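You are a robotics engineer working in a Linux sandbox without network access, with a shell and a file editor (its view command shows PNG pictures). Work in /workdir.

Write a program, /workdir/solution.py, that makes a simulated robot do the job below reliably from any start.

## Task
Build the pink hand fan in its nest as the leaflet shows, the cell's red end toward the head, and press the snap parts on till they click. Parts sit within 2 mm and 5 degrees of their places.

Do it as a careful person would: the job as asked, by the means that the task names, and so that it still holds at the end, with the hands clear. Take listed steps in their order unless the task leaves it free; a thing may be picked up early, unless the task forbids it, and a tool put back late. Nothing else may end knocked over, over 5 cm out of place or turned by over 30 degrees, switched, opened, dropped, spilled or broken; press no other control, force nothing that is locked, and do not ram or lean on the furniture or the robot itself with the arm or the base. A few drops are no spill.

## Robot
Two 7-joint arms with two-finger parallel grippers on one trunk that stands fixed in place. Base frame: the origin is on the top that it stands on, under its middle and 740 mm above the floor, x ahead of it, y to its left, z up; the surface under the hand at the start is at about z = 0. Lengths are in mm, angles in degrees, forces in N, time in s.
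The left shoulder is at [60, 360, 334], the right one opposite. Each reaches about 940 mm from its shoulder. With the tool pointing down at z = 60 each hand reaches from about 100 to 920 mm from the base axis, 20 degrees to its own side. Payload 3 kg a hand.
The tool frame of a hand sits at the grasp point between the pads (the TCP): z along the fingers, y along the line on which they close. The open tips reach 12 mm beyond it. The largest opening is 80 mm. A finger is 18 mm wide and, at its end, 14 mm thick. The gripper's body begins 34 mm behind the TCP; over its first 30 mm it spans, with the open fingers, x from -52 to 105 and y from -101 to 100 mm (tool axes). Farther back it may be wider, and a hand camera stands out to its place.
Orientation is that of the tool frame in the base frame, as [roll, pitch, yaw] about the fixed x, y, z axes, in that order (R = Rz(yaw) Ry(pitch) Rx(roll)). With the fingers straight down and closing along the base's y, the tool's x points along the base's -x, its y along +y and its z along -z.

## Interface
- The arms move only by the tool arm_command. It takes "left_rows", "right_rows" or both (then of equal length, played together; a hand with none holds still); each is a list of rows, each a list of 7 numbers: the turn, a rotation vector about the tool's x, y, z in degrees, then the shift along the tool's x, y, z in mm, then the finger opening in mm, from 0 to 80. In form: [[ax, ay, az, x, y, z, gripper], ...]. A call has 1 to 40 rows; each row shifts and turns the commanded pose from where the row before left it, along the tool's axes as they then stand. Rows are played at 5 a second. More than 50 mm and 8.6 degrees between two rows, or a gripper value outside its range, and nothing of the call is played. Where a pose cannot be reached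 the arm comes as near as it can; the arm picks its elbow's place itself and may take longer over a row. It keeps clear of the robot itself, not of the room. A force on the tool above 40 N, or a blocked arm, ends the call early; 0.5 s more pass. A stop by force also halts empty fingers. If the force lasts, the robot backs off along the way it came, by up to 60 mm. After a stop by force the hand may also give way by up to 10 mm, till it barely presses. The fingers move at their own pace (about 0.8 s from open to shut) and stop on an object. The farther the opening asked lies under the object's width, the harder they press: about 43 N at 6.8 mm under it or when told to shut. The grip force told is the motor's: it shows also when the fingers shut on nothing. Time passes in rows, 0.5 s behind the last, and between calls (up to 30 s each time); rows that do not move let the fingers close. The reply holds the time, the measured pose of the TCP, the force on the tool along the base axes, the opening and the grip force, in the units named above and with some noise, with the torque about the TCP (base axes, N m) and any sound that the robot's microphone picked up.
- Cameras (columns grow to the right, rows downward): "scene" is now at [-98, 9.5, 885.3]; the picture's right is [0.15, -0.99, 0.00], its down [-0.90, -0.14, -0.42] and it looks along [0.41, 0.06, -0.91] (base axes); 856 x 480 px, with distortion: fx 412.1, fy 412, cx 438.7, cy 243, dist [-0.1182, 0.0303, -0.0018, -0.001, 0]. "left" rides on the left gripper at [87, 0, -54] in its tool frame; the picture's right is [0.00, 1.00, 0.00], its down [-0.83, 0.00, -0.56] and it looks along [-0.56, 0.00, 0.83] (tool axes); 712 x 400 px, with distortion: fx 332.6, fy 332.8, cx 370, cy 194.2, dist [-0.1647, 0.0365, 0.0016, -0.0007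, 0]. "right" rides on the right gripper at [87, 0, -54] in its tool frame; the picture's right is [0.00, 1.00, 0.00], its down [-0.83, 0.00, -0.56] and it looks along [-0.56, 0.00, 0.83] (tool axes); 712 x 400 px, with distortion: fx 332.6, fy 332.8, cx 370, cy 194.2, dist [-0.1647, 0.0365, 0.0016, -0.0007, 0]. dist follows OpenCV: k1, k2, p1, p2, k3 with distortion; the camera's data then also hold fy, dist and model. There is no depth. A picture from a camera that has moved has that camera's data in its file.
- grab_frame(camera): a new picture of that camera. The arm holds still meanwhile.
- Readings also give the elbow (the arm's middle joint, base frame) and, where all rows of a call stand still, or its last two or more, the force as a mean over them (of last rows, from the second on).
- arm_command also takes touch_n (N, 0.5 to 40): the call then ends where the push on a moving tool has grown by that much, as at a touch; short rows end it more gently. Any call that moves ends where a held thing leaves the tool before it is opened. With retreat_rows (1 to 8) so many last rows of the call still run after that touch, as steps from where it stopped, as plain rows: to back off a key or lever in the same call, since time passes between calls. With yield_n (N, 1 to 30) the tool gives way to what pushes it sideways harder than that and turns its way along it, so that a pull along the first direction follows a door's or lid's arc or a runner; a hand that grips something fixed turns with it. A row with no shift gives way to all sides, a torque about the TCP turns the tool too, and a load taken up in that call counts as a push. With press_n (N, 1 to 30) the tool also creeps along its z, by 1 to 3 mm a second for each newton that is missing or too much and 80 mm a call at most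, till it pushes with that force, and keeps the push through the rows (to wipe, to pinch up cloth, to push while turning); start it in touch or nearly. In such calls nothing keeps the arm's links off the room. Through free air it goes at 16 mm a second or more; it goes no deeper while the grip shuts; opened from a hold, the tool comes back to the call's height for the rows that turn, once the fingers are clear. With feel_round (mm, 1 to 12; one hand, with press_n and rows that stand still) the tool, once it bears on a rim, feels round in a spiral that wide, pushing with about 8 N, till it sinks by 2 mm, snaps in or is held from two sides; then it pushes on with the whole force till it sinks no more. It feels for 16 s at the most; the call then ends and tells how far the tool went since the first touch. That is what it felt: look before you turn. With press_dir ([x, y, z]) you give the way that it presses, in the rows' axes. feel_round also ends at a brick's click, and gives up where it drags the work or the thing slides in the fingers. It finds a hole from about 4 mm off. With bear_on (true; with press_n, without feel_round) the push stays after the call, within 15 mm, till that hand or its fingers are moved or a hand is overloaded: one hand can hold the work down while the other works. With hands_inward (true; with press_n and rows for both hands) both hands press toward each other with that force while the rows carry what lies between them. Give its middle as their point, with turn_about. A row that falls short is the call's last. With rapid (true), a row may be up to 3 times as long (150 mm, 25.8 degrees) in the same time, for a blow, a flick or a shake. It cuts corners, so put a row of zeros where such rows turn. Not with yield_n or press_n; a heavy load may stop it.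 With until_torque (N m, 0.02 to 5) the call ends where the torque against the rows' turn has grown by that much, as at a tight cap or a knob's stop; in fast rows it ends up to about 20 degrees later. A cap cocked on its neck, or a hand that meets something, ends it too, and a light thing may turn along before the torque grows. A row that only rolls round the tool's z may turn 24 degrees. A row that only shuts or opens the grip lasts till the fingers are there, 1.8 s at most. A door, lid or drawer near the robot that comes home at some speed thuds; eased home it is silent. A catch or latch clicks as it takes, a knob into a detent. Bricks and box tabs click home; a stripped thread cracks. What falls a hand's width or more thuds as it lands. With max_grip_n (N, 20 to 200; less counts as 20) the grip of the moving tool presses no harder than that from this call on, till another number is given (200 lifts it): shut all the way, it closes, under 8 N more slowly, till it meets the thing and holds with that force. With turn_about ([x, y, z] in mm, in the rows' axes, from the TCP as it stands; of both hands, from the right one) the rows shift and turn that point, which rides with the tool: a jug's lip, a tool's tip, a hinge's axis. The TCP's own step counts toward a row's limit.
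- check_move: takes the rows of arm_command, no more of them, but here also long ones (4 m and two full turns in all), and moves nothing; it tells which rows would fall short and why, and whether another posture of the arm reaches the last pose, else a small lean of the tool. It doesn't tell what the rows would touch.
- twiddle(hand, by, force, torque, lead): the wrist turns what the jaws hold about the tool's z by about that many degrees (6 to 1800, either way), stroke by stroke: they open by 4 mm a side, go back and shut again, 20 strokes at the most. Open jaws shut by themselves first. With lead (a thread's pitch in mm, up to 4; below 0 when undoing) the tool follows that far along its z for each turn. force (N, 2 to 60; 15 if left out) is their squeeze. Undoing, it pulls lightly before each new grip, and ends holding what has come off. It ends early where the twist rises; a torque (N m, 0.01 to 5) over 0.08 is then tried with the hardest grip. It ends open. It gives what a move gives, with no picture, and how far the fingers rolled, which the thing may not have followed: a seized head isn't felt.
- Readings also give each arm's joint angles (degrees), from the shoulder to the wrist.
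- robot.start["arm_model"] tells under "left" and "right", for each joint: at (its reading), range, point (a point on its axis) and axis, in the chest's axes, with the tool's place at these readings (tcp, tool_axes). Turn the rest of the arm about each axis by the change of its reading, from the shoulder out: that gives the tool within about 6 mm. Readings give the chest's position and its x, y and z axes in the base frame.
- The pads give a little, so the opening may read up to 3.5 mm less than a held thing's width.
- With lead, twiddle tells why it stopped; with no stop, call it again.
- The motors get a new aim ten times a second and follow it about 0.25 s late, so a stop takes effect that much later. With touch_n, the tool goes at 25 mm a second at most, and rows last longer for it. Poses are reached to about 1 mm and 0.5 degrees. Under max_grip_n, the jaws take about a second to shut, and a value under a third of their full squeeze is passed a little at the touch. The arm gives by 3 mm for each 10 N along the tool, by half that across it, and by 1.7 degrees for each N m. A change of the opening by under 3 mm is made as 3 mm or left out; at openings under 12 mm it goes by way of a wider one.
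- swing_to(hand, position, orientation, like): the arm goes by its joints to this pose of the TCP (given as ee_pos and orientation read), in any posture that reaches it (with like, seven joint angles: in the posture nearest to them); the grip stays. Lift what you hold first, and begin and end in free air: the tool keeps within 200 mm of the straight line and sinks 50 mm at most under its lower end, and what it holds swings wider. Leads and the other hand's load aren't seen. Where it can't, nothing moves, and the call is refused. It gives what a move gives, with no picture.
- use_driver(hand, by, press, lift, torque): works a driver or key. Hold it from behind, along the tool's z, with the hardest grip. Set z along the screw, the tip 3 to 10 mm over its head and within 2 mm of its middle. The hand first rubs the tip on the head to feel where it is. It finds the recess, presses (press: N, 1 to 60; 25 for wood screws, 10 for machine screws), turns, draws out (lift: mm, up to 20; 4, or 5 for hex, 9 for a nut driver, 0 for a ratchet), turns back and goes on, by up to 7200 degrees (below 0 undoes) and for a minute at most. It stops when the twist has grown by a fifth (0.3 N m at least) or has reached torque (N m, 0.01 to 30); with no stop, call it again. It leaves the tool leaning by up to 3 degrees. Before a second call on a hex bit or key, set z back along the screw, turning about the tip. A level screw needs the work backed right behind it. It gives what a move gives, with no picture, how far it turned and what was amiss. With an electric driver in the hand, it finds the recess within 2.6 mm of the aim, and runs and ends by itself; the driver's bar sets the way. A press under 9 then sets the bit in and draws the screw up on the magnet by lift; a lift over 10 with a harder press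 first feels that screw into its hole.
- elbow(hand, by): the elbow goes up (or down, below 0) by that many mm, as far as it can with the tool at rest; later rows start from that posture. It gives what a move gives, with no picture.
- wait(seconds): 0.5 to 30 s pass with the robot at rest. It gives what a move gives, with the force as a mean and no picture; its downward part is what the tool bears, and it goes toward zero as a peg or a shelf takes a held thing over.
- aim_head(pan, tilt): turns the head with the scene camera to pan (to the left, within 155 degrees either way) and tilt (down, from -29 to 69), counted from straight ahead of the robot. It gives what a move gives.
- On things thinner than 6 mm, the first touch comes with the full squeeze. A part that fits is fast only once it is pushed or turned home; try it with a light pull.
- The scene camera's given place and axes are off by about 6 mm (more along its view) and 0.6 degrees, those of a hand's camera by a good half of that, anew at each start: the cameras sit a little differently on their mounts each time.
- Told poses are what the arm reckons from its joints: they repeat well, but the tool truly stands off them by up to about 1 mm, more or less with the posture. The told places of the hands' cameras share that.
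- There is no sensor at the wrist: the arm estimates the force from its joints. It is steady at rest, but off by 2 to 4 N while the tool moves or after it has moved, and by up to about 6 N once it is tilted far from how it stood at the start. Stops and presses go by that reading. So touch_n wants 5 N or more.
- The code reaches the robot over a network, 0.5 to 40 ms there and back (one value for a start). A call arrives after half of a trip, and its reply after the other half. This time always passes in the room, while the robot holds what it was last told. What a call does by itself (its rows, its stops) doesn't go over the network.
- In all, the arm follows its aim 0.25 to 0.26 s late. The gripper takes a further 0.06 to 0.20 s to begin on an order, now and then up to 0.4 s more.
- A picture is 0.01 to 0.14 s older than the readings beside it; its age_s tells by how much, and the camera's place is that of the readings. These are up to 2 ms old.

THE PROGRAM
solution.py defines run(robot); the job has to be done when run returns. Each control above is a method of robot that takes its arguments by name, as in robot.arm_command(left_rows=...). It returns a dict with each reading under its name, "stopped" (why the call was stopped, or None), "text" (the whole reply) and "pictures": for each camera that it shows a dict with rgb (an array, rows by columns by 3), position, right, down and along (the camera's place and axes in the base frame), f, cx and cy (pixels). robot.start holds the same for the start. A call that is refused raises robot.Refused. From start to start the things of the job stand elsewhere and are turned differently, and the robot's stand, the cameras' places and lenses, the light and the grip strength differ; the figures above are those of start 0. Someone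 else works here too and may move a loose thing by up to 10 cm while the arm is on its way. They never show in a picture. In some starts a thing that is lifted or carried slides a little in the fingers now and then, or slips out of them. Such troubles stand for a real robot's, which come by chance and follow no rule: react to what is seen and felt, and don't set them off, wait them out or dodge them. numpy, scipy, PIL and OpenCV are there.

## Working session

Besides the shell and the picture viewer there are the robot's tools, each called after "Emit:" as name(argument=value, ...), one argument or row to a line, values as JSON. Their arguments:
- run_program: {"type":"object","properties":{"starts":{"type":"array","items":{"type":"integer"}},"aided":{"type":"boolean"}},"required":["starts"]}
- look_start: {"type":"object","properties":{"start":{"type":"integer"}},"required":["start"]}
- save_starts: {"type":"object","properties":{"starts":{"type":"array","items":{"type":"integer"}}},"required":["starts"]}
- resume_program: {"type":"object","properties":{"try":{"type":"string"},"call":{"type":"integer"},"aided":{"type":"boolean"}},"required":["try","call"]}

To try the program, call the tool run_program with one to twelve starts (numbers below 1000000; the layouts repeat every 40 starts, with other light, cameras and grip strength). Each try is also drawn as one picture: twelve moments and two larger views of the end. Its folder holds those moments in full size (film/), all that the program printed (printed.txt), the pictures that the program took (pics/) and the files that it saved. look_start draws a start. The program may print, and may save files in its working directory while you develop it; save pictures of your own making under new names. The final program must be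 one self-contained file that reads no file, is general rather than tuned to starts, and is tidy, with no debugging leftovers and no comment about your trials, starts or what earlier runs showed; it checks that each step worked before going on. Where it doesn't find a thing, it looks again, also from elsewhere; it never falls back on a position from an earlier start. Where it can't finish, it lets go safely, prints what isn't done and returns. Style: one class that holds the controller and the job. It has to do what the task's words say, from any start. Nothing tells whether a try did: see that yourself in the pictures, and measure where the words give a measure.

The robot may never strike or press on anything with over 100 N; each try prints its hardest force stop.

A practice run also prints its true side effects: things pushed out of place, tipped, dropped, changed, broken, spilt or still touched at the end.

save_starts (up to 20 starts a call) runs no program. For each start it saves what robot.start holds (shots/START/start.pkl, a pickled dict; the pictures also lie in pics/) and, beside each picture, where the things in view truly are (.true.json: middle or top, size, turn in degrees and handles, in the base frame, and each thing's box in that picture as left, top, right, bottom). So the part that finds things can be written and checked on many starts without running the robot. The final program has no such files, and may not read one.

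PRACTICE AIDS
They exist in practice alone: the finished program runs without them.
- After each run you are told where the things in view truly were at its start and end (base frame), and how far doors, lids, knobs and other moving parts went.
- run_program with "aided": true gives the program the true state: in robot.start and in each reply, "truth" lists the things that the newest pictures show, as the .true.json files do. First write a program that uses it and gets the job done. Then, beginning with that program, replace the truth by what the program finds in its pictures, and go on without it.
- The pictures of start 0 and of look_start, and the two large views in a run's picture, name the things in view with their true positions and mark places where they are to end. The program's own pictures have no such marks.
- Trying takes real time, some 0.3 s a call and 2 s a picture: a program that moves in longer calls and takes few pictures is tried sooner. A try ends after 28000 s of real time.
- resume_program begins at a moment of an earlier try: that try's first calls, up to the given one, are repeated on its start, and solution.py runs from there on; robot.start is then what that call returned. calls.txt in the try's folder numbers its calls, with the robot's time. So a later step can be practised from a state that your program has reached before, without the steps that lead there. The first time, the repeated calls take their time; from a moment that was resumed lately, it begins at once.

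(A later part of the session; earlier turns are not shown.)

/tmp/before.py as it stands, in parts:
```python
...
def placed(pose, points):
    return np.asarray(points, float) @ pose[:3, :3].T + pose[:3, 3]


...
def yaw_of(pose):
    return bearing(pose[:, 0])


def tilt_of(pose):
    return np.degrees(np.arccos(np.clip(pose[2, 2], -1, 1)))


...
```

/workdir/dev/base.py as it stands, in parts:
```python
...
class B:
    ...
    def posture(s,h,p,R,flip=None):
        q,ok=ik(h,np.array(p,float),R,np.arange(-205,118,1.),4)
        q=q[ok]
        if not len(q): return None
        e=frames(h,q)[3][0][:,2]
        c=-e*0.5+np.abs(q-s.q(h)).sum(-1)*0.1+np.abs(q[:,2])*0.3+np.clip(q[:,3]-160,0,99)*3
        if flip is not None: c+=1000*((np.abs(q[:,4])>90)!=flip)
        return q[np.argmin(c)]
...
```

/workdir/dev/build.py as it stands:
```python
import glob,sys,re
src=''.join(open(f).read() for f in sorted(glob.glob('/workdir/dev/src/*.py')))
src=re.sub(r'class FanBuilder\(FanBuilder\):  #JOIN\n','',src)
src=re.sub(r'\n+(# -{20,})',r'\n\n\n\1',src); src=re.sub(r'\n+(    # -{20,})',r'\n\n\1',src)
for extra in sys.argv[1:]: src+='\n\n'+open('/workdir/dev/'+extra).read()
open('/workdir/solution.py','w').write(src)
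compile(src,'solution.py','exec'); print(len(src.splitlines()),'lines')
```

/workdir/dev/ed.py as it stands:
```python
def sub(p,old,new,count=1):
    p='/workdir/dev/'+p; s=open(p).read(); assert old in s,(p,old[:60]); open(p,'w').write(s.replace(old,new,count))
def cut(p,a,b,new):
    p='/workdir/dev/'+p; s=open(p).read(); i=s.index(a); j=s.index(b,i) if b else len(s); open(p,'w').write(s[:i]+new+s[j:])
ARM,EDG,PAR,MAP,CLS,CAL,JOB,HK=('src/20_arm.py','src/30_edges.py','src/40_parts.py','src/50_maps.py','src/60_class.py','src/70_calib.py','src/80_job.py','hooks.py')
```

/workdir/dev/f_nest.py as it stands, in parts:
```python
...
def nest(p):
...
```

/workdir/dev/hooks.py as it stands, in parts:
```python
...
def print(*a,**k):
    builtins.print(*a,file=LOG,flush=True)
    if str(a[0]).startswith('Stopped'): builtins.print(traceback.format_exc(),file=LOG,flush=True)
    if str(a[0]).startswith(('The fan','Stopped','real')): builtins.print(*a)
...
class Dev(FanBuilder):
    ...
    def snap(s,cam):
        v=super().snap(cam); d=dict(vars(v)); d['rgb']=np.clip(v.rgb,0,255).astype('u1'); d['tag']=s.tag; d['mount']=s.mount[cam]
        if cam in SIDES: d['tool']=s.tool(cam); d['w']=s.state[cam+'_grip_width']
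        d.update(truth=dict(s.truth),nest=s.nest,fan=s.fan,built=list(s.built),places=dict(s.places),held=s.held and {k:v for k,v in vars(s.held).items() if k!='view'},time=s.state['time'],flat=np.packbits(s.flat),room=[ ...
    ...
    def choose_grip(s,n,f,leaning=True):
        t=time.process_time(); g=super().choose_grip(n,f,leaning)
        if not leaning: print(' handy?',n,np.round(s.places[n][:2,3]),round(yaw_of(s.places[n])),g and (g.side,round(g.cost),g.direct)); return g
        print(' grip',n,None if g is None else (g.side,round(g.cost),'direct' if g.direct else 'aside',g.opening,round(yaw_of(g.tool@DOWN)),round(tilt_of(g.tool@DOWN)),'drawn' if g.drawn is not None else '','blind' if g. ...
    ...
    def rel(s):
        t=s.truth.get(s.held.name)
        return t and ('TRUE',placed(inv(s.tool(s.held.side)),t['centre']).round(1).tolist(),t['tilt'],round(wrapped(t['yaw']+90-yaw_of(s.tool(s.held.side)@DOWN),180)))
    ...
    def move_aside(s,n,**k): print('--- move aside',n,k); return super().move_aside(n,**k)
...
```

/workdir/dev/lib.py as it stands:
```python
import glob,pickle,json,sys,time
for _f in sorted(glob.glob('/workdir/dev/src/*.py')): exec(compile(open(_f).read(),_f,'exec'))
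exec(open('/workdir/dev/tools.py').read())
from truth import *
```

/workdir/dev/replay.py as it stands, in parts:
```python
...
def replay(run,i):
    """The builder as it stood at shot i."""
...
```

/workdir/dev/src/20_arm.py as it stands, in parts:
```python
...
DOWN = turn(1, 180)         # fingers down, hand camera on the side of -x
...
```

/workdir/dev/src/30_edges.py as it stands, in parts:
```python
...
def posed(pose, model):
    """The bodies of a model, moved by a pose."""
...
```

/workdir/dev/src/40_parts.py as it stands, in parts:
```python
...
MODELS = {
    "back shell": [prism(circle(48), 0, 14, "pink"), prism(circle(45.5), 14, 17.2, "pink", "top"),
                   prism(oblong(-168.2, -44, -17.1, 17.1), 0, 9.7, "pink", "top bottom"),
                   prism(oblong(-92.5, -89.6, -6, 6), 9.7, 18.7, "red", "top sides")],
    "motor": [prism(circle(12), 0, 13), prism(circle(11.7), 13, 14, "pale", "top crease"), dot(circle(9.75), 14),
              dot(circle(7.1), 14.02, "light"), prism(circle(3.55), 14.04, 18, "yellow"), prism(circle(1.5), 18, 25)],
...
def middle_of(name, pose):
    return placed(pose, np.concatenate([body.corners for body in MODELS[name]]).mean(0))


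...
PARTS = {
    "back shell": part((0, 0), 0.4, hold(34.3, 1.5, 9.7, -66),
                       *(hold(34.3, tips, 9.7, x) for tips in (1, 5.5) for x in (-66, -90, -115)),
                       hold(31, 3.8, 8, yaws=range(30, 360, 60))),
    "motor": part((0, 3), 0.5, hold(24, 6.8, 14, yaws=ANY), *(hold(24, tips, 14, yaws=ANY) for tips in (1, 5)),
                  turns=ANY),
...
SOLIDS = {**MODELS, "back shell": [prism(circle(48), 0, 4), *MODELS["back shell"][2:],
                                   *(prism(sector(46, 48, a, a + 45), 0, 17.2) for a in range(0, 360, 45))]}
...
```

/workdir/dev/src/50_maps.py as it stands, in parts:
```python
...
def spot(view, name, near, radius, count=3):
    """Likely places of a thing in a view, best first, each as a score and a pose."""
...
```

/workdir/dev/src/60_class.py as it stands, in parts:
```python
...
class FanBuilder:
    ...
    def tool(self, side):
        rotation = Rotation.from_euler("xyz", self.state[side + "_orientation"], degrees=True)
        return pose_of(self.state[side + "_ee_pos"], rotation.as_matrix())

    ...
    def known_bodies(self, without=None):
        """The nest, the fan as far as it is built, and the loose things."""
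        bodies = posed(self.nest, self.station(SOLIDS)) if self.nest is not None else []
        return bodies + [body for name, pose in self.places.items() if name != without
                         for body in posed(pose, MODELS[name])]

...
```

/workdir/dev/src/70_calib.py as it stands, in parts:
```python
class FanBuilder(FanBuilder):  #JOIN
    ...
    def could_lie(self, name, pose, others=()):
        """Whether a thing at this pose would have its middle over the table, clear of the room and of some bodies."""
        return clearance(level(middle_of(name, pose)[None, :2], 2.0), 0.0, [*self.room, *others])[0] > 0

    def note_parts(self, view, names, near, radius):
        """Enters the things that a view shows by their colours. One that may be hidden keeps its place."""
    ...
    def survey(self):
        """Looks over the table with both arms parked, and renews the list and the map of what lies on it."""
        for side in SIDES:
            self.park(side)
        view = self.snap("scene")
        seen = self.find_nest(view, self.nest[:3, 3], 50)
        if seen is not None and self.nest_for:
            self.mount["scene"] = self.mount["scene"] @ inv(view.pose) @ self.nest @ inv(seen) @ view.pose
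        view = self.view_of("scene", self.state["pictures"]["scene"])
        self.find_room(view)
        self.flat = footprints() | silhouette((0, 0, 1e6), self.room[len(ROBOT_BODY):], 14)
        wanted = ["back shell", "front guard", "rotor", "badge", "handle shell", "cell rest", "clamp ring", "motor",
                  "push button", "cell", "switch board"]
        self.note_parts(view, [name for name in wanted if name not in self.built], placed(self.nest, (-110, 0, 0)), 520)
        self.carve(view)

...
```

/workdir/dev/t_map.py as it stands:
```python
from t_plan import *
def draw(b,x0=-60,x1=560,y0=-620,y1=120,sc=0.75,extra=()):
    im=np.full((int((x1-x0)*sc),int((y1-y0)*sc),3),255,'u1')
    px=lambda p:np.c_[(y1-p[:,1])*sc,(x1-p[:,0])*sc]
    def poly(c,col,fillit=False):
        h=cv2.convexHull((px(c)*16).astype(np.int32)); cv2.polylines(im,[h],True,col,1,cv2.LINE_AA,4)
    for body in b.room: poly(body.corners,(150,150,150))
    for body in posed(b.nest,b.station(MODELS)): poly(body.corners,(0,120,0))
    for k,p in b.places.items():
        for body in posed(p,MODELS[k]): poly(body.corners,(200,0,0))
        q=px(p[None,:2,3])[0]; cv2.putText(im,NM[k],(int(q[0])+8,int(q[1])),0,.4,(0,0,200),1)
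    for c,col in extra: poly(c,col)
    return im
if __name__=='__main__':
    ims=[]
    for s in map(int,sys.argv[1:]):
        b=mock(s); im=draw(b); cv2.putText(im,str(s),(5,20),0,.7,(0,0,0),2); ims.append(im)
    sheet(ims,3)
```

```bash
cd /workdir/dev; cat > t_tmp.py <<'E'
from replay import *
b,S=replay('071_start307',21)
print(b.nest[:3,3])
for n,p in b.places.items(): print(n,p[:3,3].round(),round(yaw_of(p)),round(tilt_of(p)))
for i,v in enumerate(S[10:22]): print(i+10,v.tag,v.camera,'handle shell' in v.places and v.places['handle shell'][:3,3].round(),'back shell' in v.places and v.places['back shell'][:3,3].round())
E
python t_tmp.py | cut -c1-250; cat src/70_calib.py | sed -n 95,309p
```

```text
[413.17 430.31   0.  ]
front guard [511. 818.  -0.] 0 0
rotor [555. 118.  -0.] 17 0
badge [165. 140.  -0.] 0 0
cell rest [207. 266.  -0.] -3 0
clamp ring [355.  18.  -0.] 0 0
push button [347. 248.  -0.] 0 0
cell [427. 214.  -0.] -90 0
switch board [313. 130.  -0.] -47 0
back shell [468. 556.   6.] 88 6
handle shell [468. 472.   6.] 90 0
10 hover cell left False [275. 612.  -0.]
11 hover switch board left False [275. 612.  -0.]
12 hover back shell left False [275. 612.  -0.]
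13 gripped back shell left False False
14 hover back shell left False [458. 557.   0.]
15 hover back shell left False [468. 556.   6.]
16 hover back shell left False [468. 556.   6.]
17 scene scene False False
18 scene left False False
19 scene left [468. 472.   6.] [464. 554.   6.]
20 scene left [468. 472.   6.] [468. 556.   6.]
21 scene left [468. 472.   6.] [468. 556.   6.]
        spread = np.r_[5, 5, 5, 0.5, 0.5, 0.5, 8, 8, 0.02, 0.01, 0.01, 2, np.full(3 * len(views), 0.06)]
        numbers, share, _ = fit_edges(views, NEST, poses_for, spread, (24, 16, 10, 6, 4, 3, 2.5, 2.5))
        if share > 0.5:
            self.mount[side] = self.mount[side] @ nudge(numbers[:6])
            self.nest = self.nest_for[side] = nest @ nudge(numbers[6:12])

    # ------------------------------------------------------------ finding the parts

    def carve(self, view):
        """Adds what a view shows of bare mat and known things to the map of where nothing unknown stands."""
        points = map_points(0)
        colours, seen = top_view(view, points)
        if view.camera in SIDES:
            seen &= norm(points - view.pose[:3, 3], axis=-1) < 3 * view.pose[2, 3]
        self.flat |= seen & (is_mat(colours) | silhouette(view.pose[:3, 3], self.known_bodies(), 12))
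        unknown = cv2.morphologyEx((~self.flat).astype(np.uint8), cv2.MORPH_OPEN, np.ones((5, 5)))
        self.clutter = CELL * cv2.distanceTransform(1 - unknown, cv2.DIST_L2, 5)

    def could_lie(self, name, pose, others=()):
        """Whether a thing at this pose would have its middle over the table, clear of the room and of some bodies."""
        return clearance(level(middle_of(name, pose)[None, :2], 2.0), 0.0, [*self.room, *others])[0] > 0

    def note_parts(self, view, names, near, radius):
        """Enters the things that a view shows by their colours. One that may be hidden keeps its place."""
        view = SimpleNamespace(**vars(view))
        leaflet = posed(inv(view.pose) @ self.leaflet, [solid(tent(8))])
        if (unit(leaflet[0].corners)[:, 2] > 0.5).all():
            view.covers = view.covers + leaflet
        earlier = {name: self.places.pop(name) for name in names if name in self.places}
        for name in names:
            taken = [] if name in PARTS and PARTS[name].rides else self.known_bodies()
            missed = [place for other, place in self.misled if other == name]
            options = [(score * 0.6 ** sum(norm(place - pose[:3, 3]) < 25 for place in missed), pose)
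                       for score, pose in spot(view, name, near, radius) if self.could_lie(name, pose, taken)
                       and not (view.camera in SIDES and self.is_hidden(middle_of(name, pose), view.pose[:3, 3]))]
            score, pose = max(options, key=lambda option: option[0], default=(0, None))
            if score > (PARTS[name].least if name in PARTS else 0.6):
                self.places[name] = pose
            elif name in earlier and not is_bare(view, earlier[name]):
                self.places[name] = earlier[name]

    def survey(self):
        """Looks over the table with both arms parked, and renews the list and the map of what lies on it."""
        for side in SIDES:
            self.park(side)
        view = self.snap("scene")
        seen = self.find_nest(view, self.nest[:3, 3], 50)
        if seen is not None and self.nest_for:
            self.mount["scene"] = self.mount["scene"] @ inv(view.pose) @ self.nest @ inv(seen) @ view.pose
        view = self.view_of("scene", self.state["pictures"]["scene"])
        self.find_room(view)
        self.flat = footprints() | silhouette((0, 0, 1e6), self.room[len(ROBOT_BODY):], 14)
        wanted = ["back shell", "front guard", "rotor", "badge", "handle shell", "cell rest", "clamp ring", "motor",
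                  "push button", "cell", "switch board"]
        self.note_parts(view, [name for name in wanted if name not in self.built], placed(self.nest, (-110, 0, 0)), 520)
        self.carve(view)

    def unseen_round(self, point, radius):
        """The places of the table near a point that no view has shown to be bare."""
        hidden = map_points(0)[self.clutter == 0]
        return hidden[norm(hidden - point, axis=1) < radius]

    def scan(self, point):
        """Enters the parts and the bare mat that a hand's camera sees round a point. Returns its view, or None."""
        view = self.look_down_on(point, (300, 220))
        if view:
            self.note_parts(view, [name for name in PARTS if name not in [*self.places, *self.built]], point, 260)
            self.carve(view)
        return view

    def search(self, name):
        """Looks for a part that is not on the list: with the scene camera, then from above with the hands."""
        self.survey()
        missed = [place for other, place in self.misled if other == name]
        first = missed[:2] + [placed(self.nest, (-60, 0, 0))] * (name in self.slipped)
        spots = [placed(self.nest, (x, y, 0)) for x in (-330, -130, 60, 230) for y in (-380, -150, 150, 380)
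                 if x < 100 or abs(y) > 200]
        while name not in self.places and spots:
            point = first.pop(0) if first else spots.pop(np.argmax([len(self.unseen_round(at, 130)) for at in spots]))
            view = self.scan(point)
            fit = self.identify(view, name, shift(*point), 200) if view and name not in self.places else None
            if fit and fit.share > 0.7 and all(norm(place - fit.pose[:3, 3]) > 25 for place in missed):
                self.places[name] = fit.pose
                self.carve(view)
        if name not in self.places and missed:
            self.misled = [entry for entry in self.misled if entry[0] != name]
            self.survey()
        return name in self.places

    def fit_part(self, view, name, guess):
        """Fits a part's edges from a rough pose: flat on the mat or, if that suits them better, raised or leaning."""
        model, yaw = MODELS[name], 6 if name in TURNS else 0.01
        alike = {"handle shell": 180, "switch board": 90}.get(name, 360)
        guesses = [guess @ shift(yaw=angle) for angle in range(0, 360, alike)]
        flat = max((fit_pose([view], model, shift(*start[:2, 3], 0, yaw_of(start)), [5, 5, 0.02, 0.01, 0.01, yaw],
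                             (*first, 5, 3, 2.5)) for start in guesses for first in ((8,), (20, 12, 8))),
                   key=lambda fit: fit.count)
        if flat.share > 0.5 and not (PARTS[name].rides or name in self.slipped or guess[2, 3] > 2):
            return flat
        toward = (view.pose[:3, 3] - guess[:3, 3]) / view.pose[2, 3]
        leans = [np.eye(4), turn(1, 18), turn(1, -18)] + [turn(0, 18), turn(0, -18)] * (name != "cell")
        spread = [5, 5, 5, 0.01 if name == "cell" else 10, 10, yaw]
        free = max((fit_pose([view], model, shift(*toward * rise) @ start @ lean, spread, (12, 8, 5, 3, 2.5, 2.5))
                    for start in (flat.pose, *guesses) for rise in (0, 10) for lean in leans),
                   key=lambda fit: fit.count)
        askew = free.pose[2, 3] > 2 or tilt_of(free.pose) > 6
        likely = tilt_of(free.pose) < 40 or name in self.slipped
        better = free.count > 1.1 * flat.count or self.depth_in_plate(name, flat.pose, 2.5) > 1
        return free if askew and likely and better else flat

    def fit_toppled(self, view, name, guess):
        """The fit of a part that lies on its side or upside down near a rough pose, or None if it looks upright."""
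        model, mark = TOPPLES[name].model, TOPPLES[name].mark
        camera, middle, fits = view.pose[:3, 3], model[0].corners.mean(0), []
        ray, floor = placed(guess, middle) - camera, guess[2, 3] - grounded(guess, model)[2, 3]
        for rest in TOPPLES[name].rests:
            rest = shift(*-placed(rest, middle)[:2]) @ rest
            point = camera + ray * (floor + placed(rest, middle)[2] - camera[2]) / ray[2]
            same = PARTS[name].round and abs(rest[2, 2]) > 0.99
            for yaw in yaw_of(guess) + np.arange(0, 360, 360 if same else 30):
                fits.append(fit_pose([view], posed(rest, model), shift(*point[:2], floor, yaw),
                                     [5, 5, 3 if floor > 2 else 0.6, 0.01, 0.01, 15], (14, 8, 5, 3, 2.5)))
                fits[-1].pose = fits[-1].pose @ rest
        best = max(fits, key=lambda fit: fit.count * fit.share ** (1 if name == "motor" else 2))
        best.share /= TOPPLES[name].plain
        if mark:
            normal, sight = unit(mark.corners.mean(0) - middle), unit(placed(best.pose, middle) - camera)
            ways = best.pose, best.pose @ shift(z=2 * middle[2]) @ turn(0, 180)
            shown, hidden = sorted(ways, key=lambda pose: pose[:3, :3] @ normal @ sight)
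            if abs(best.pose[:3, 2] @ sight) > 0.45:
                best.pose = shown if shows(view, *posed(inv(view.pose) @ shown, [mark])) > 0.25 else hidden
            elif is_toppled(guess):
                best.pose = max(ways, key=lambda pose: pose[:3, 2] @ guess[:3, 2])
        return best if is_toppled(best.pose) and best.share > 0.5 else None

    def depth_in_plate(self, name, pose, height):
        """How far the point at some height under a part's middle lies inside the plate of the nest or the rest."""
        point = placed(pose, (PARTS[name].main.x, 0, 0)) + (0, 0, height)
        rest = posed(self.places["cell rest"], CELL_REST[:1]) if "cell rest" in self.places else []
        return -clearance(point[None], 0.0, posed(self.nest, NEST[:1]) + rest)[0]

    def could_rest(self, name, pose):
        """Whether a part at this pose would lie on the table, and not inside a plate or another part."""
        others = [body for other in PARTS if other in self.places and other != name
                  for body in posed(self.places[other], SOLIDS[other][:1])]
        return (self.could_lie(name, pose) and self.depth_in_plate(name, pose, 2.5) < 1
                and clearance(middle_of(name, pose)[None], 0.0, others)[0] > 0)

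    def raised_leads(self, view, name):
        """The likeliest places of a part on top of the nest, the fan and the broad things that lie loose."""
        leads = [lead for height in range(10, 51, 8)
                 for lead in spot(view, name, placed(self.nest, (-60, 0, height)), 130, 1)
                 if self.depth_in_plate(name, lead[1], 5 - height) > -10]
        for other, height in (("cell rest", 5), ("front guard", 23)):
            leads += spot(view, name, self.places[other][:3, 3] + (0, 0, height), 50, 1) if other in self.places else []
        return sorted((lead for lead in leads if lead[0] > 0.8 * PARTS[name].least), key=lambda lead: -lead[0])[:4]

    def identify(self, view, name, believed, radius):
        """The best fit of a part's edges at its likely places round a pose, or None.

        A part that has slipped from a hand is also sought on top of other things.
        """
        fit = self.fit_toppled(view, name, believed) if is_toppled(believed) else None
        if fit and fit.share > 0.6:
            return fit
        leads = spot(view, name, believed[:3, 3] * (1, 1, 0), radius, 2)
        if name in self.slipped & set(TOPPLES) and TOPPLES[name].look:
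            leads += match(view, TOPPLES[name].look, believed[:3, 3] * (1, 1, 0), radius, [0], 2)
        leads.sort(key=lambda lead: -lead[0])
        close = sum(score > 0.85 * leads[0][0] for score, _ in leads[:3])
        groups = [leads[:close] + match(view, LOOKS[name], believed[:3, 3], 2, [yaw_of(believed)]), leads[close:3]]
        rated = []
        for group in [sum(groups, []) + self.raised_leads(view, name)] if name in self.slipped else groups:
            for score, guess in (lead for lead in group if lead[0] > 0.5 * PARTS[name].least):
                fit = self.fit_part(view, name, guess)
                toppled = self.fit_toppled(view, name, guess) if name in self.slipped & set(TOPPLES) else None
                fit = toppled if toppled and (tilt_of(fit.pose) < 1 or toppled.share > fit.share - 0.25) else fit
                if fit.share > 0.4 and fit.count > 20 and self.could_rest(name, fit.pose):
                    if fit.share > 0.75:
                        return fit
                    rated.append((score * fit.share ** 2, fit))
            if rated:
                return max(rated, key=lambda option: option[0])[1]
        return None

    def doubt(self, name, pose):
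        """Lets the search for a part favour other places than this one."""
        self.misled.append((name, pose[:3, 3]))

    def examine(self, view, name):
        """Measures a part, and the things round it, in a hand's view. A part that isn't there leaves the list.

        Tells whether the measure is sure: a good fit, or one that bears out what was believed.
        """
        astray = [other for other in PARTS if other not in [*self.places, *self.built]]
        believed = self.places.pop(name)
        for other, pose in self.places.items():
            if tilt_of(pose) < 1 and in_sight(view, placed(inv(view.pose), pose[:3, 3]), 20):
                fit = fit_pose([view], MODELS[other], pose, [4, 4, 0.02, 0.01, 0.01, 3 if other in TURNS else 0.01])
                if fit.share > 0.6 and fit.count > 25:
                    self.places[other] = fit.pose
                elif norm((pose - believed)[:2, 3]) < 130:
                    astray.append(other)
        fit, steady = self.identify(view, name, believed, 130), False
        if fit:
            change = inv(believed) @ fit.pose
            turned = abs(wrapped(yaw_of(change), 360 if name == "handle shell" else TURNS.get(name, (1,))[0]))
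            steady = norm(change[:3, 3]) < 3.5 and max(turned, tilt_of(change)) < 6
        if steady or (fit and fit.share > 0.5):
            self.places[name] = fit.pose
        else:
            self.doubt(name, believed)
        self.note_parts(view, astray, believed[:3, 3] * (1, 1, 0), 130)
        self.carve(view)
        return name in self.places and (steady or fit.share > 0.7)
```

```bash
cd /workdir; grep -n "" runs/071_start307/log.txt | sed -n 1,200p | grep -v "^[0-9]*: handy" | cut -c1-170 | sed -n 28,75p
```

```text
30: aside cell True [413.26 304.94 -90.01]
31:--- move aside switch board {'only_if_askew': True}
32: grip switch board ('left', 214, 'aside', 21, -20, 28, '', '', '', [30, 4, -1, 161, 6, 43, 3]) 2.6
33: fit switch board [255.9  238.53   4.55] 162 tilt 12 0.99 86
34: grip switch board ('left', 159, 'aside', 27, -18, 28, '', '', '', [36, 4, -8, 162, 8, 42, 3]) 1.6
35: take True 78 10.8 44.3
37: lower -0.6 [[0.5, -0.2, -0.1], [-0.7, 0.2, 0.7], [-0.9, -0.1, 7.4]] [2.  0.8 2.4] 84
38: aside switch board True [311.74 130.41 134.98]
39:===== back shell 86 154.1
40: grip back shell ('left', 274, 'direct', 49.3, -7, 0, '', '', '', [-43, 9, 1, 160, -1, 11, -47]) 0.1
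41: fit back shell [277.67 614.75   0.02] 172 tilt 0 0.66 104
42: fit back shell [277.67 614.75   0.02] 172 tilt 0 0.66 104
43: grip back shell ('left', 243, 'direct', 49.3, -8, 0, '', '', '', [-41, 9, 0, 160, 0, 11, -49]) 0.1
44: gripped [ 0.78  0.08 -0.32 -0.11] ('TRUE', [6.7, -0.3, 3.9], 0, 0)
45: take True 99 33.1 43.8
46:  REFUSED swing_to left [347. 431.  74.] [-43, 9, 1, 160, -1, 11, -48] [12, 19, -33, 144, -151, -22, -47] it found no way there; nothing
47:  swing left [451. 490.  78.] [-15.  14. -16. 152. -76.  -6. -48.] [-0. -0.  1.  0.  3.  0. -3.] stopped (left hand): the held thing left the tool; the commanded pose 
48:  STOP 100 swing_to stopped (left hand): the held thing left the tool; the commanded pose is now the measured one
49: SLIP back shell [458. 557.  73.] 101 14
50:The fingers have lost the back shell.
51: insert False ([466.0, 497.0, 22.0], [-1.0, 44.0], -2.0, 6)
52: grip back shell None 0.6
53: fit back shell [467.82 556.27   5.64] 88 tilt 6 0.92 189
54: sure back shell [467.82 556.27   5.64] 14 ([466.0, 497.0, 22.0], 6)
55: grip back shell None 0.5
56: fit back shell [467.6  556.26   5.72] 88 tilt 6 0.92 206
57: sure back shell [467.6  556.26   5.72] 15 ([466.0, 497.0, 22.0], 6)
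58: grip back shell None 0.5
59: fit back shell [467.59 556.27   5.83] 88 tilt 6 0.93 207
60: sure back shell [467.59 556.27   5.83] 16 ([466.0, 497.0, 22.0], 6)
61: grip back shell None 0.4
62: search back shell
63:survey 112 guard(511,818) rotor(555,118) badge(165,140) rest(207,266) ring(355,18) button(347,248) cell(427,214) board(313,130)
64: search -> True
65: grip back shell None 0.5
66: fit back shell [467.83 556.24   5.77] 88 tilt 6 0.92 205
67: sure back shell [467.83 556.24   5.77] 19 ([466.0, 497.0, 22.0], 6)
68: grip back shell None 0.4
69: fit back shell [467.59 556.41   5.65] 88 tilt 6 0.91 203
70: sure back shell [467.59 556.41   5.65] 20 ([466.0, 497.0, 22.0], 6)
71: grip back shell None 0.5
72: fit back shell [467.75 556.41   5.7 ] 88 tilt 6 0.93 208
73: sure back shell [467.75 556.41   5.7 ] 21 ([466.0, 497.0, 22.0], 6)
74: grip back shell None 0.4
75:--- move aside handle shell {}
76: grip handle shell None 1.0
77:  swing left [442. 472. 117.] [  1.   1. -17. 157.   1.  22. -17.] [-22.  -0.  22.   0.  -2.  -0.   1.] None
78: fit handle shell [476.96 439.02   0.46] -92 tilt 27 0.71 64
```

```bash
cd /workdir/dev; cat > t_tmp.py <<'E'
from replay import *
for i in (14,15,16):
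    b,S=replay('071_start307',i)
    g=b.choose_grip('back shell',True); print(g and (g.side,round(g.cost),g.width,g.opening,g.tool[:3,3].round(),round(yaw_of(g.tool@DOWN)),round(tilt_of(g.tool@DOWN)),g.posture.round()))
b,S=replay('071_start307',18); v=S[18]; p=np.array([467.6,556.3,5.8])
names=[n for n in PARTS if n not in b.places]; print(names)
b.note_parts(v,names,p,260); print({n:b.places[n][:3,3].round() for n in names if n in b.places})
print([(round(s,2),q[:3,3].round(),b.could_lie('handle shell',q,b.known_bodies('handle shell'))) for s,q in spot(v,'handle shell',p,260)])
print([(round(s,2),q[:3,3].round()) for s,q in spot(v,'back shell',p,260)])
E
python t_tmp.py | cut -c1-450; grep -n "def clearance" -A16 src/*.py | cut -c1-160
```

```text
('left', 595, 31, 46, array([458., 557.,  16.]), -4, 0, array([-28.,  16.,   1., 147.,  -1.,  17., -29.]))
('left', 614, 31, 46, array([468., 557.,  22.]), -2, 0, array([-27.,  16.,   1., 146.,  -1.,  19., -27.]))
('left', 614, 31, 46, array([468., 557.,  22.]), -2, 0, array([-27.,  16.,   1., 146.,  -1.,  19., -27.]))
['back shell', 'motor', 'handle shell']
{'back shell': array([464., 554.,   6.]), 'handle shell': array([468., 472.,   6.])}
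[(np.float32(0.75), array([468., 446.,   6.]), np.False_), (np.float32(0.65), array([468., 472.,   6.]), np.True_), (np.float32(0.61), array([468., 542.,   6.]), np.True_)]
[(np.float32(0.82), array([464., 554.,   6.])), (np.float32(0.47), array([490., 432.,   6.])), (np.float32(0.3), array([546., 308.,   6.]))]
src/20_arm.py:96:def clearance(centres, radii, bodies):
src/20_arm.py-97-    """The gap from each ball to the nearest of some convex bodies, up to 40 mm."""
src/20_arm.py-98-    gap = np.full(centres.shape[:-1], 40.0)
src/20_arm.py-99-    reach = np.broadcast_to(radii, gap.shape)
src/20_arm.py-100-    for body in bodies:
src/20_arm.py-101-        near = centres[..., 2] - reach < body.corners[:, 2].max() + 40
src/20_arm.py-102-        distance = (centres[near] @ body.planes[:, :3].T + body.planes[:, 3]).max(1)
src/20_arm.py-103-        gap[near] = np.minimum(gap[near], distance - reach[near])
src/20_arm.py-104-    return gap
src/20_arm.py-105-
src/20_arm.py-106-
src/20_arm.py-107-def way_stations(side, start, goal):
src/20_arm.py-108-    """Postures through which an arm may go from one to another: raised ones on the way, and drawn-in ones."""
src/20_arm.py-109-    stations, ends = [], [tool_at(side, start)[:3, 3], tool_at(side, goal)[:3, 3]]
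src/20_arm.py-110-    for share in (0, 0.25, 0.5, 0.75, 1):
src/20_arm.py-111-        between = start + share * (goal - start)
src/20_arm.py-112-        for rise in (0, 40, 100, 220):
```

```bash
cd /workdir/dev; cat > /tmp/e.py <<'E'
from ed import *
sub(PAR,'''    return placed(pose, np.concatenate([body.corners for body in MODELS[name]]).mean(0))''','''    return placed(pose, MODELS[name][0].corners.mean(0))''')
sub(CAL,'''posed(self.places[other], SOLIDS[other][:1])]''','''posed(self.places[other], SOLIDS[other][:2])]''')
E
./ee; grep -n "middle_of" src/*.py | cut -c1-170; (time python t_top.py quiet | tail -3) 2>&1 | cut -c1-200
cat > x_cup.py <<'E'
class Dev(Dev):
    cup=False
    def plain_grips(s,n): return () if s.cup and n=='back shell' else super().plain_grips(n)
    def leaning_grips(s,n):
        g=super().leaning_grips(n)
        return (x for x in g if x.width==31) if s.cup and n=='back shell' else g
    def put_aside(s):
        if s.cup: s.cup=False; s.tag='cup'; s.snap(s.held.side); print('CUP held',s.rel(),s.state[s.held.side+'_grip_width'])
        return super().put_aside()
    def install(s,n):
        if n=='back shell':
            s.cup=True; r=s.move_aside(n); s.cup=False; print('CUP',r)
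        return super().install(n)
E
cd ..; python dev/build.py hooks.py x_cup.py
```

```text
src/40_parts.py:43:def middle_of(name, pose):
src/70_calib.py:115:        return clearance(level(middle_of(name, pose)[None, :2], 2.0), 0.0, [*self.room, *others])[0] > 0
src/70_calib.py:129:                       and not (view.camera in SIDES and self.is_hidden(middle_of(name, pose), view.pose[:3, 3]))]
src/70_calib.py:241:                and clearance(middle_of(name, pose)[None], 0.0, others)[0] > 0)
BAD 303 241 72 push button tilt 180 yaw 170 got 29 head -141 err [-1.6 -0.9  0.2] 0.75 36
BAD 177 236 39 switch board tilt 2 NOT FOUND
351 shots 30 bad 1.1880645690820155

real	3m30.548s
user	6m48.803s
sys	0m3.886s
2026 lines
```

Emit:
run_program(
  starts=[312,313,314,315,316,317,318,319,320,321,322,347],
  aided=true,
)

```text
start 312: the program ran to its end; ended at 810 s after 623 calls; force stops 0; side effects: none; picture: runs/073_start312/film.png
truly, at the start (base frame, mm): fan back shell middle [364.0, 175.0, 10.0], turned -174.0 degrees; small fan motor middle [259.0, 164.0, 13.0], turned -64.0 degrees; switch board middle [323.0, -295.0, 10.0], turned 0.0 degrees; motor clamp ring middle [12.0, -80.0, 5.0], turned -75.0 degrees; six-bladed rotor middle [381.0, -409.0, 7.0], turned 151.0 degrees; front guard middle [372.0, 383.0, 16.0], turned 127.0 degrees; guard badge middle [397.0, -130.0, 5.0], turned -131.0 degrees; rechargeable cell middle [266.0, -370.0, 9.0], turned -106.0 degrees; handle shell middle [232.0, 328.0, 9.0], turned -154.0 degrees; push button middle [245.0, -297.0, 5.0], turned 176.0 degrees; hand fan leaflet middle [550.0, 39.0, 133.0], turned -91.0 degrees; unfinished fan middle [331.0, -513.0, 34.0], turned -93.0 degrees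; unfinished fan middle [416.0, -597.0, 34.0], turned -87.0 degrees; cell rest middle [238.0, -185.0, 9.0], turned -90.0 degrees; unfinished fan middle [241.0, -599.0, 34.0], turned -85.0 degrees
truly, at the end (base frame, mm): fan back shell middle [303.0, -20.0, 20.0], turned -90.0 degrees; motor clamp ring middle [363.0, -19.0, 24.0], turned 163.0 degrees; six-bladed rotor middle [363.0, -19.0, 37.0], turned -147.0 degrees; front guard middle [363.0, -19.0, 40.0], turned 104.0 degrees; guard badge middle [363.0, -19.0, 53.0], turned -150.0 degrees; handle shell middle [255.0, -20.0, 29.0], turned -90.0 degrees; push button middle [295.0, -20.0, 43.0], turned -165.0 degrees
The fan is built.
real 664 cpu 106

start 313: the program ran to its end; ended at 511 s after 429 calls; force stops 1, the hardest at 40 N; side effects: none; picture: runs/073_start313/film.png
truly, at the start (base frame, mm): fan back shell middle [122.0, 91.0, 10.0], turned -2.0 degrees; small fan motor middle [278.0, 46.0, 13.0], turned -86.0 degrees; switch board middle [322.0, -434.0, 10.0], turned -174.0 degrees; motor clamp ring middle [396.0, -232.0, 5.0], turned 19.0 degrees; six-bladed rotor middle [528.0, -384.0, 7.0], turned -106.0 degrees; front guard middle [404.0, 88.0, 16.0], turned -87.0 degrees; guard badge middle [477.0, -231.0, 5.0], turned -108.0 degrees; rechargeable cell middle [210.0, -264.0, 14.0], turned -5.0 degrees; handle shell middle [309.0, 168.0, 9.0], turned -9.0 degrees; push button middle [378.0, -311.0, 5.0], turned -58.0 degrees; hand fan leaflet middle [627.0, -70.0, 133.0], turned -90.0 degrees; unfinished fan middle [381.0, -563.0, 34.0], turned -93.0 degrees; unfinished fan middle [466.0, -647.0, 34.0], turned -87.0 degrees; unfinished fan middle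 [291.0, -649.0, 34.0], turned -85.0 degrees; unfinished fan middle [466.0, -728.0, 34.0], turned -92.0 degrees; unfinished fan middle [291.0, -722.0, 34.0], turned -94.0 degrees
truly, at the end (base frame, mm): fan back shell middle [354.0, -69.0, 20.0], turned -90.0 degrees; six-bladed rotor middle [414.0, -69.0, 37.0], turned -29.0 degrees; front guard middle [414.0, -69.0, 40.0], turned -104.0 degrees; guard badge middle [414.0, -69.0, 53.0], turned -75.0 degrees; rechargeable cell middle [288.0, -70.0, 24.0], turned -90.0 degrees; handle shell middle [305.0, -70.0, 29.0], turned -90.0 degrees; push button middle [346.0, -69.0, 43.0], turned -18.0 degrees
The fan is built.
real 461 cpu 53

start 314: the program ran to its end; ended at 543 s after 451 calls; force stops 0; side effects: none; picture: runs/073_start314/film.png
truly, at the start (base frame, mm): fan back shell middle [349.0, 191.0, 10.0], turned -88.0 degrees; small fan motor middle [487.0, -73.0, 13.0], turned -18.0 degrees; switch board middle [254.0, -203.0, 10.0], turned -115.0 degrees; motor clamp ring middle [193.0, -208.0, 5.0], turned -95.0 degrees; six-bladed rotor middle [236.0, -307.0, 7.0], turned 156.0 degrees; front guard middle [478.0, 345.0, 16.0], turned -69.0 degrees; guard badge middle [163.0, -2.0, 5.0], turned -107.0 degrees; rechargeable cell middle [436.0, 85.0, 19.0], turned 171.0 degrees; handle shell middle [242.0, 359.0, 9.0], turned 60.0 degrees; push button middle [414.0, -367.0, 5.0], turned 18.0 degrees; hand fan leaflet middle [627.0, 30.0, 133.0], turned -90.0 degrees; unfinished fan middle [381.0, -463.0, 34.0], turned -93.0 degrees; unfinished fan middle [466.0, -547.0, 34.0], turned -87.0 degrees; cell rest middle [288.0, -135.0, 9.0], turned -90.0 degrees;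 unfinished fan middle [466.0, -628.0, 34.0], turned -92.0 degrees
truly, at the end (base frame, mm): fan back shell middle [354.0, 30.0, 20.0], turned -90.0 degrees; switch board middle [342.0, 30.0, 34.0], turned -90.0 degrees; motor clamp ring middle [414.0, 30.0, 24.0], turned 25.0 degrees; six-bladed rotor middle [414.0, 30.0, 37.0], turned -89.0 degrees; front guard middle [414.0, 30.0, 40.0], turned -110.0 degrees; guard badge middle [414.0, 30.0, 53.0], turned -67.0 degrees; handle shell middle [305.0, 30.0, 29.0], turned -90.0 degrees; push button middle [346.0, 30.0, 43.0], turned 78.0 degrees
The fan is built.
real 484 cpu 61

start 315: the program ran to its end; ended at 542 s after 436 calls; force stops 0; side effects: none; picture: runs/073_start315/film.png
truly, at the start (base frame, mm): fan back shell middle [350.0, 201.0, 10.0], turned -99.0 degrees; small fan motor middle [353.0, -401.0, 13.0], turned -113.0 degrees; switch board middle [201.0, -73.0, 10.0], turned 159.0 degrees; motor clamp ring middle [168.0, -136.0, 5.0], turned -37.0 degrees; six-bladed rotor middle [439.0, -252.0, 7.0], turned -67.0 degrees; front guard middle [328.0, 412.0, 16.0], turned -16.0 degrees; guard badge middle [349.0, -337.0, 5.0], turned 83.0 degrees; rechargeable cell middle [404.0, -209.0, 9.0], turned 169.0 degrees; handle shell middle [144.0, 154.0, 9.0], turned -144.0 degrees; push button middle [183.0, 30.0, 5.0], turned -44.0 degrees; hand fan leaflet middle [593.0, 39.0, 133.0], turned -89.0 degrees; unfinished fan middle [381.0, -463.0, 34.0], turned -93.0 degrees; unfinished fan middle [466.0, -547.0, 34.0], turned -87.0 degrees
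truly, at the end (base frame, mm): fan back shell middle [353.0, 30.0, 20.0], turned -90.0 degrees; switch board middle [342.0, 30.0, 34.0], turned -90.0 degrees; six-bladed rotor middle [413.0, 30.0, 37.0], turned -28.0 degrees; front guard middle [413.0, 30.0, 40.0], turned -176.0 degrees; guard badge middle [413.0, 30.0, 53.0], turned 123.0 degrees; rechargeable cell middle [287.0, 30.0, 24.0], turned -90.0 degrees; handle shell middle [305.0, 30.0, 29.0], turned -90.0 degrees; push button middle [346.0, 30.0, 43.0], turned 113.0 degrees
The fan is built.
real 492 cpu 62

start 316: the program ran to its end; ended at 613 s after 471 calls; force stops 0; side effects: none; picture: runs/073_start316/film.png
truly, at the start (base frame, mm): fan back shell middle [358.0, 110.0, 10.0], turned -86.0 degrees; small fan motor middle [215.0, -374.0, 13.0], turned -65.0 degrees; switch board middle [199.0, 17.0, 10.0], turned -47.0 degrees; motor clamp ring middle [199.0, -253.0, 5.0], turned -32.0 degrees; six-bladed rotor middle [345.0, -397.0, 7.0], turned 35.0 degrees; front guard middle [457.0, 242.0, 16.0], turned 92.0 degrees; guard badge middle [157.0, -85.0, 5.0], turned 171.0 degrees; rechargeable cell middle [108.0, -136.0, 9.0], turned -176.0 degrees; handle shell middle [314.0, 274.0, 9.0], turned -144.0 degrees; push button middle [403.0, -191.0, 5.0], turned -97.0 degrees; hand fan leaflet middle [615.0, -77.0, 133.0], turned -90.0 degrees; unfinished fan middle [381.0, -513.0, 34.0], turned -93.0 degrees; unfinished fan middle [466.0, -597.0, 34.0], turned -87.0 degrees; cell rest middle [288.0, -185.0, 9.0], turned -90.0 degrees; unfinished fan middle [291.0, -599.0, 34.0], turned -85.0 degrees; unfinished fan middle [466.0, -678.0, 34.0], turned -92.0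 degrees
truly, at the end (base frame, mm): fan back shell middle [354.0, -20.0, 20.0], turned -90.0 degrees; six-bladed rotor middle [414.0, -20.0, 37.0], turned -88.0 degrees; front guard middle [414.0, -20.0, 40.0], turned 112.0 degrees; guard badge middle [414.0, -20.0, 53.0], turned 173.0 degrees; rechargeable cell middle [288.0, -20.0, 24.0], turned -90.0 degrees; handle shell middle [305.0, -20.0, 29.0], turned -90.0 degrees; push button middle [346.0, -20.0, 43.0], turned 103.0 degrees
The fan is built.
real 558 cpu 79

start 317: the program ran to its end; ended at 623 s after 492 calls; force stops 1, the hardest at 40 N; side effects: none; picture: runs/073_start317/film.png
truly, at the start (base frame, mm): fan back shell middle [379.0, 201.0, 10.0], turned -98.0 degrees; small fan motor middle [382.0, -161.0, 13.0], turned -162.0 degrees; switch board middle [382.0, -359.0, 10.0], turned -110.0 degrees; motor clamp ring middle [174.0, -332.0, 5.0], turned 118.0 degrees; six-bladed rotor middle [558.0, -292.0, 7.0], turned -104.0 degrees; front guard middle [503.0, 417.0, 16.0], turned 38.0 degrees; guard badge middle [463.0, -190.0, 5.0], turned 81.0 degrees; rechargeable cell middle [358.0, -249.0, 9.0], turned -9.0 degrees; handle shell middle [207.0, 297.0, 9.0], turned -177.0 degrees; push button middle [436.0, -102.0, 5.0], turned -142.0 degrees; hand fan leaflet middle [620.0, 24.0, 133.0], turned -90.0 degrees; unfinished fan middle [381.0, -463.0, 34.0], turned -93.0 degrees; unfinished fan middle [466.0, -548.0, 34.0], turned -87.0 degrees; cell rest middle [288.0, -135.0, 9.0], turned -90.0 degrees
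truly, at the end (base frame, mm): fan back shell middle [354.0, 30.0, 20.0], turned -90.0 degrees; six-bladed rotor middle [414.0, 30.0, 37.0], turned -149.0 degrees; front guard middle [414.0, 30.0, 40.0], turned 38.0 degrees; guard badge middle [414.0, 30.0, 53.0], turned 80.0 degrees; rechargeable cell middle [288.0, 30.0, 24.0], turned -90.0 degrees; handle shell middle [305.0, 30.0, 29.0], turned -90.0 degrees; push button middle [346.0, 30.0, 43.0], turned -102.0 degrees
The fan is built.
real 543 cpu 69

start 318: the program ran to its end; ended at 529 s after 435 calls; force stops 0; side effects: none; picture: runs/073_start318/film.png
truly, at the start (base frame, mm): fan back shell middle [355.0, 163.0, 10.0], turned 103.0 degrees; small fan motor middle [203.0, -200.0, 13.0], turned 156.0 degrees; switch board middle [264.0, -143.0, 10.0], turned -100.0 degrees; motor clamp ring middle [260.0, -328.0, 5.0], turned -120.0 degrees; six-bladed rotor middle [368.0, -355.0, 7.0], turned 131.0 degrees; front guard middle [486.0, 397.0, 16.0], turned 175.0 degrees; guard badge middle [177.0, 103.0, 5.0], turned -90.0 degrees; rechargeable cell middle [411.0, -108.0, 9.0], turned 64.0 degrees; handle shell middle [281.0, 334.0, 9.0], turned 7.0 degrees; push button middle [476.0, -184.0, 5.0], turned 92.0 degrees; hand fan leaflet middle [620.0, 22.0, 133.0], turned -90.0 degrees; cell rest middle [339.0, -146.0, 9.0], turned -74.0 degrees; unfinished fan middle [381.0, -463.0, 34.0], turned -93.0 degrees; unfinished fan middle [466.0, -548.0, 34.0], turned -87.0 degrees
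truly, at the end (base frame, mm): fan back shell middle [354.0, 30.0, 20.0], turned -90.0 degrees; switch board middle [342.0, 30.0, 34.0], turned -90.0 degrees; six-bladed rotor middle [414.0, 30.0, 37.0], turned 150.0 degrees; front guard middle [414.0, 30.0, 40.0], turned 175.0 degrees; guard badge middle [414.0, 30.0, 53.0], turned -150.0 degrees; rechargeable cell middle [288.0, 30.0, 24.0], turned 92.0 degrees; handle shell middle [305.0, 30.0, 29.0], turned -90.0 degrees; push button middle [346.0, 30.0, 43.0], turned 92.0 degrees
The fan is built.
real 475 cpu 60

start 319: the program ran to its end; ended at 684 s after 545 calls; force stops 0; side effects: none; picture: runs/073_start319/film.png
truly, at the start (base frame, mm): fan back shell middle [345.0, 166.0, 10.0], turned 61.0 degrees; small fan motor middle [104.0, -165.0, 13.0], turned 103.0 degrees; switch board middle [223.0, -266.0, 10.0], turned 60.0 degrees; motor clamp ring middle [440.0, -322.0, 5.0], turned -118.0 degrees; six-bladed rotor middle [321.0, -325.0, 7.0], turned -176.0 degrees; front guard middle [298.0, 348.0, 16.0], turned -36.0 degrees; guard badge middle [13.0, -206.0, 5.0], turned 162.0 degrees; rechargeable cell middle [345.0, -208.0, 9.0], turned 133.0 degrees; handle shell middle [59.0, 130.0, 9.0], turned 61.0 degrees; push button middle [139.0, 15.0, 5.0], turned 139.0 degrees; hand fan leaflet middle [577.0, -20.0, 133.0], turned -90.0 degrees; unfinished fan middle [331.0, -513.0, 34.0], turned -93.0 degrees; unfinished fan middle [416.0, -597.0, 34.0], turned -87.0 degrees; unfinished fan middle [241.0, -599.0, 34.0], turned -85.0 degrees; unfinished fan middle [416.0, -678.0, 34.0], turned -92.0 degrees; unfinished fan middle [241.0, -672.0, 34.0], turned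 -94.0 degrees
truly, at the end (base frame, mm): fan back shell middle [303.0, -20.0, 20.0], turned -90.0 degrees; switch board middle [291.0, -19.0, 34.0], turned -90.0 degrees; six-bladed rotor middle [364.0, -20.0, 37.0], turned -154.0 degrees; front guard middle [363.0, -20.0, 40.0], turned -117.0 degrees; guard badge middle [363.0, -20.0, 53.0], turned -110.0 degrees; rechargeable cell middle [237.0, -20.0, 24.0], turned -90.0 degrees; handle shell middle [255.0, -20.0, 29.0], turned -90.0 degrees; push button middle [295.0, -19.0, 43.0], turned 140.0 degrees
The fan is built.
real 602 cpu 96

start 320: the program ran to its end; ended at 175 s after 93 calls; force stops 0; side effects: none; picture: runs/073_start320/film.png
truly, at the start (base frame, mm): fan back shell middle [221.0, 248.0, 10.0], turned -90.0 degrees; small fan motor middle [367.0, -139.0, 13.0], turned 31.0 degrees; switch board middle [151.0, 32.0, 10.0], turned -8.0 degrees; motor clamp ring middle [340.0, -82.0, 5.0], turned 143.0 degrees; six-bladed rotor middle [338.0, -265.0, 7.0], turned 21.0 degrees; front guard middle [406.0, 361.0, 16.0], turned -105.0 degrees; guard badge middle [140.0, -240.0, 5.0], turned 80.0 degrees; rechargeable cell middle [262.0, -23.0, 9.0], turned 106.0 degrees; handle shell middle [277.0, 399.0, 9.0], turned -19.0 degrees; push button middle [208.0, -196.0, 5.0], turned -66.0 degrees; hand fan leaflet middle [560.0, 47.0, 133.0], turned -89.0 degrees; unfinished fan middle [331.0, -413.0, 34.0], turned -93.0 degrees
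truly, at the end (base frame, mm): fan back shell middle [221.0, 247.0, 10.0], turned -90.0 degrees; small fan motor middle [367.0, -139.0, 13.0], turned 31.0 degrees; switch board middle [385.0, -48.0, 10.0], turned -45.0 degrees; motor clamp ring middle [340.0, -82.0, 5.0], turned 143.0 degrees; six-bladed rotor middle [338.0, -265.0, 7.0], turned 21.0 degrees; front guard middle [406.0, 361.0, 16.0], turned -105.0 degrees; guard badge middle [140.0, -240.0, 5.0], turned 80.0 degrees; rechargeable cell middle [262.0, -23.0, 9.0], turned 106.0 degrees; handle shell middle [277.0, 399.0, 9.0], turned -19.0 degrees; push button middle [208.0, -196.0, 5.0], turned -66.0 degrees
Stopped: there is no room to set the back shell down. Not fitted: back shell, motor, clamp ring, rotor, front guard, badge, cell, switch board, handle shell, push button.
real 215 cpu 45

start 321: the program ran to its end; ended at 663 s after 484 calls; force stops 0; side effects: none; picture: runs/073_start321/film.png
truly, at the start (base frame, mm): fan back shell middle [292.0, 598.0, 10.0], turned 92.0 degrees; small fan motor middle [201.0, 20.0, 13.0], turned 104.0 degrees; switch board middle [189.0, 495.0, 10.0], turned -96.0 degrees; motor clamp ring middle [413.0, 218.0, 5.0], turned 90.0 degrees; six-bladed rotor middle [386.0, 119.0, 7.0], turned -103.0 degrees; front guard middle [421.0, 842.0, 16.0], turned -20.0 degrees; guard badge middle [58.0, 188.0, 5.0], turned -56.0 degrees; rechargeable cell middle [436.0, 282.0, 9.0], turned 45.0 degrees; handle shell middle [156.0, 733.0, 9.0], turned -35.0 degrees; push button middle [160.0, 157.0, 5.0], turned -120.0 degrees; unfinished fan middle [381.0, -63.0, 34.0], turned -93.0 degrees; unfinished fan middle [466.0, -147.0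, 34.0], turned -87.0 degrees; unfinished fan middle [291.0, -149.0, 34.0], turned -85.0 degrees; unfinished fan middle [466.0, -228.0, 34.0], turned -92.0 degrees; unfinished fan middle [291.0, -222.0, 34.0], turned -94.0 degrees
truly, at the end (base frame, mm): fan back shell middle [354.0, 429.0, 20.0], turned -90.0 degrees; motor clamp ring middle [414.0, 429.0, 24.0], turned 130.0 degrees; six-bladed rotor middle [414.0, 430.0, 37.0], turned -30.0 degrees; front guard middle [414.0, 429.0, 40.0], turned -79.0 degrees; guard badge middle [414.0, 429.0, 53.0], turned 150.0 degrees; handle shell middle [305.0, 430.0, 29.0], turned -90.0 degrees; push button middle [346.0, 430.0, 43.0], turned -39.0 degrees
The fan is built.
real 590 cpu 98

start 322: the program ran to its end; ended at 531 s after 445 calls; force stops 0; side effects: none; picture: runs/073_start322/film.png
truly, at the start (base frame, mm): fan back shell middle [349.0, 194.0, 10.0], turned 86.0 degrees; small fan motor middle [406.0, -166.0, 13.0], turned -104.0 degrees; switch board middle [423.0, -291.0, 10.0], turned 19.0 degrees; motor clamp ring middle [465.0, -138.0, 5.0], turned 31.0 degrees; six-bladed rotor middle [242.0, -289.0, 7.0], turned -57.0 degrees; front guard middle [234.0, 328.0, 16.0], turned 68.0 degrees; guard badge middle [174.0, -123.0, 5.0], turned 18.0 degrees; rechargeable cell middle [331.0, -30.0, 19.0], turned 167.0 degrees; handle shell middle [554.0, 366.0, 9.0], turned -55.0 degrees; push button middle [475.0, -237.0, 5.0], turned 84.0 degrees; hand fan leaflet middle [619.0, 21.0, 133.0], turned -91.0 degrees; unfinished fan middle [381.0, -463.0, 34.0], turned -93.0 degrees; cell rest middle [288.0, -135.0, 9.0], turned -90.0 degrees; unfinished fan middle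 [466.0, -548.0, 34.0], turned -87.0 degrees
truly, at the end (base frame, mm): fan back shell middle [353.0, 29.0, 20.0], turned -90.0 degrees; motor clamp ring middle [413.0, 29.0, 24.0], turned 51.0 degrees; six-bladed rotor middle [413.0, 30.0, 37.0], turned 30.0 degrees; front guard middle [413.0, 29.0, 40.0], turned -92.0 degrees; guard badge middle [413.0, 29.0, 53.0], turned 98.0 degrees; handle shell middle [304.0, 29.0, 29.0], turned -90.0 degrees; push button middle [344.0, 29.0, 43.0], turned 84.0 degrees
The fan is built.
real 454 cpu 48

start 347: the program ran to its end; ended at 685 s after 515 calls; force stops 0; side effects: none; picture: runs/073_start347/film.png
truly, at the start (base frame, mm): fan back shell middle [336.0, 606.0, 10.0], turned 82.0 degrees; switch board middle [262.0, 237.0, 14.0], turned 73.0 degrees; motor clamp ring middle [355.0, 16.0, 5.0], turned -71.0 degrees; six-bladed rotor middle [556.0, 118.0, 7.0], turned -12.0 degrees; front guard middle [508.0, 817.0, 16.0], turned 53.0 degrees; guard badge middle [166.0, 140.0, 5.0], turned 108.0 degrees; rechargeable cell middle [339.0, 379.0, 19.0], turned -176.0 degrees; push button middle [347.0, 247.0, 5.0], turned -170.0 degrees; unfinished fan middle [381.0, -63.0, 34.0], turned -93.0 degrees; unfinished fan middle [466.0, -147.0, 34.0], turned -87.0 degrees; hand fan leaflet middle [627.0, 430.0, 133.0], turned -90.0 degrees; unfinished fan middle [466.0, -228.0, 34.0], turned -92.0 degrees; unfinished fan middle [291.0, -149.0, 34.0], turned -85.0 degrees; unfinished fan middle [291.0, -222.0, 34.0], turned -94.0 degrees; cell rest middle [207.0, 265.0, 9.0], turned -94.0 degrees
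truly, at the end (base frame, mm): fan back shell middle [353.0, 430.0, 20.0], turned -90.0 degrees; six-bladed rotor middle [414.0, 430.0, 37.0], turned 33.0 degrees; front guard middle [413.0, 430.0, 40.0], turned 13.0 degrees; guard badge middle [413.0, 430.0, 53.0], turned 82.0 degrees; handle shell middle [305.0, 430.0, 29.0], turned -90.0 degrees; push button middle [345.0, 430.0, 43.0], turned -130.0 degrees
The fan is built.
real 585 cpu 82
```

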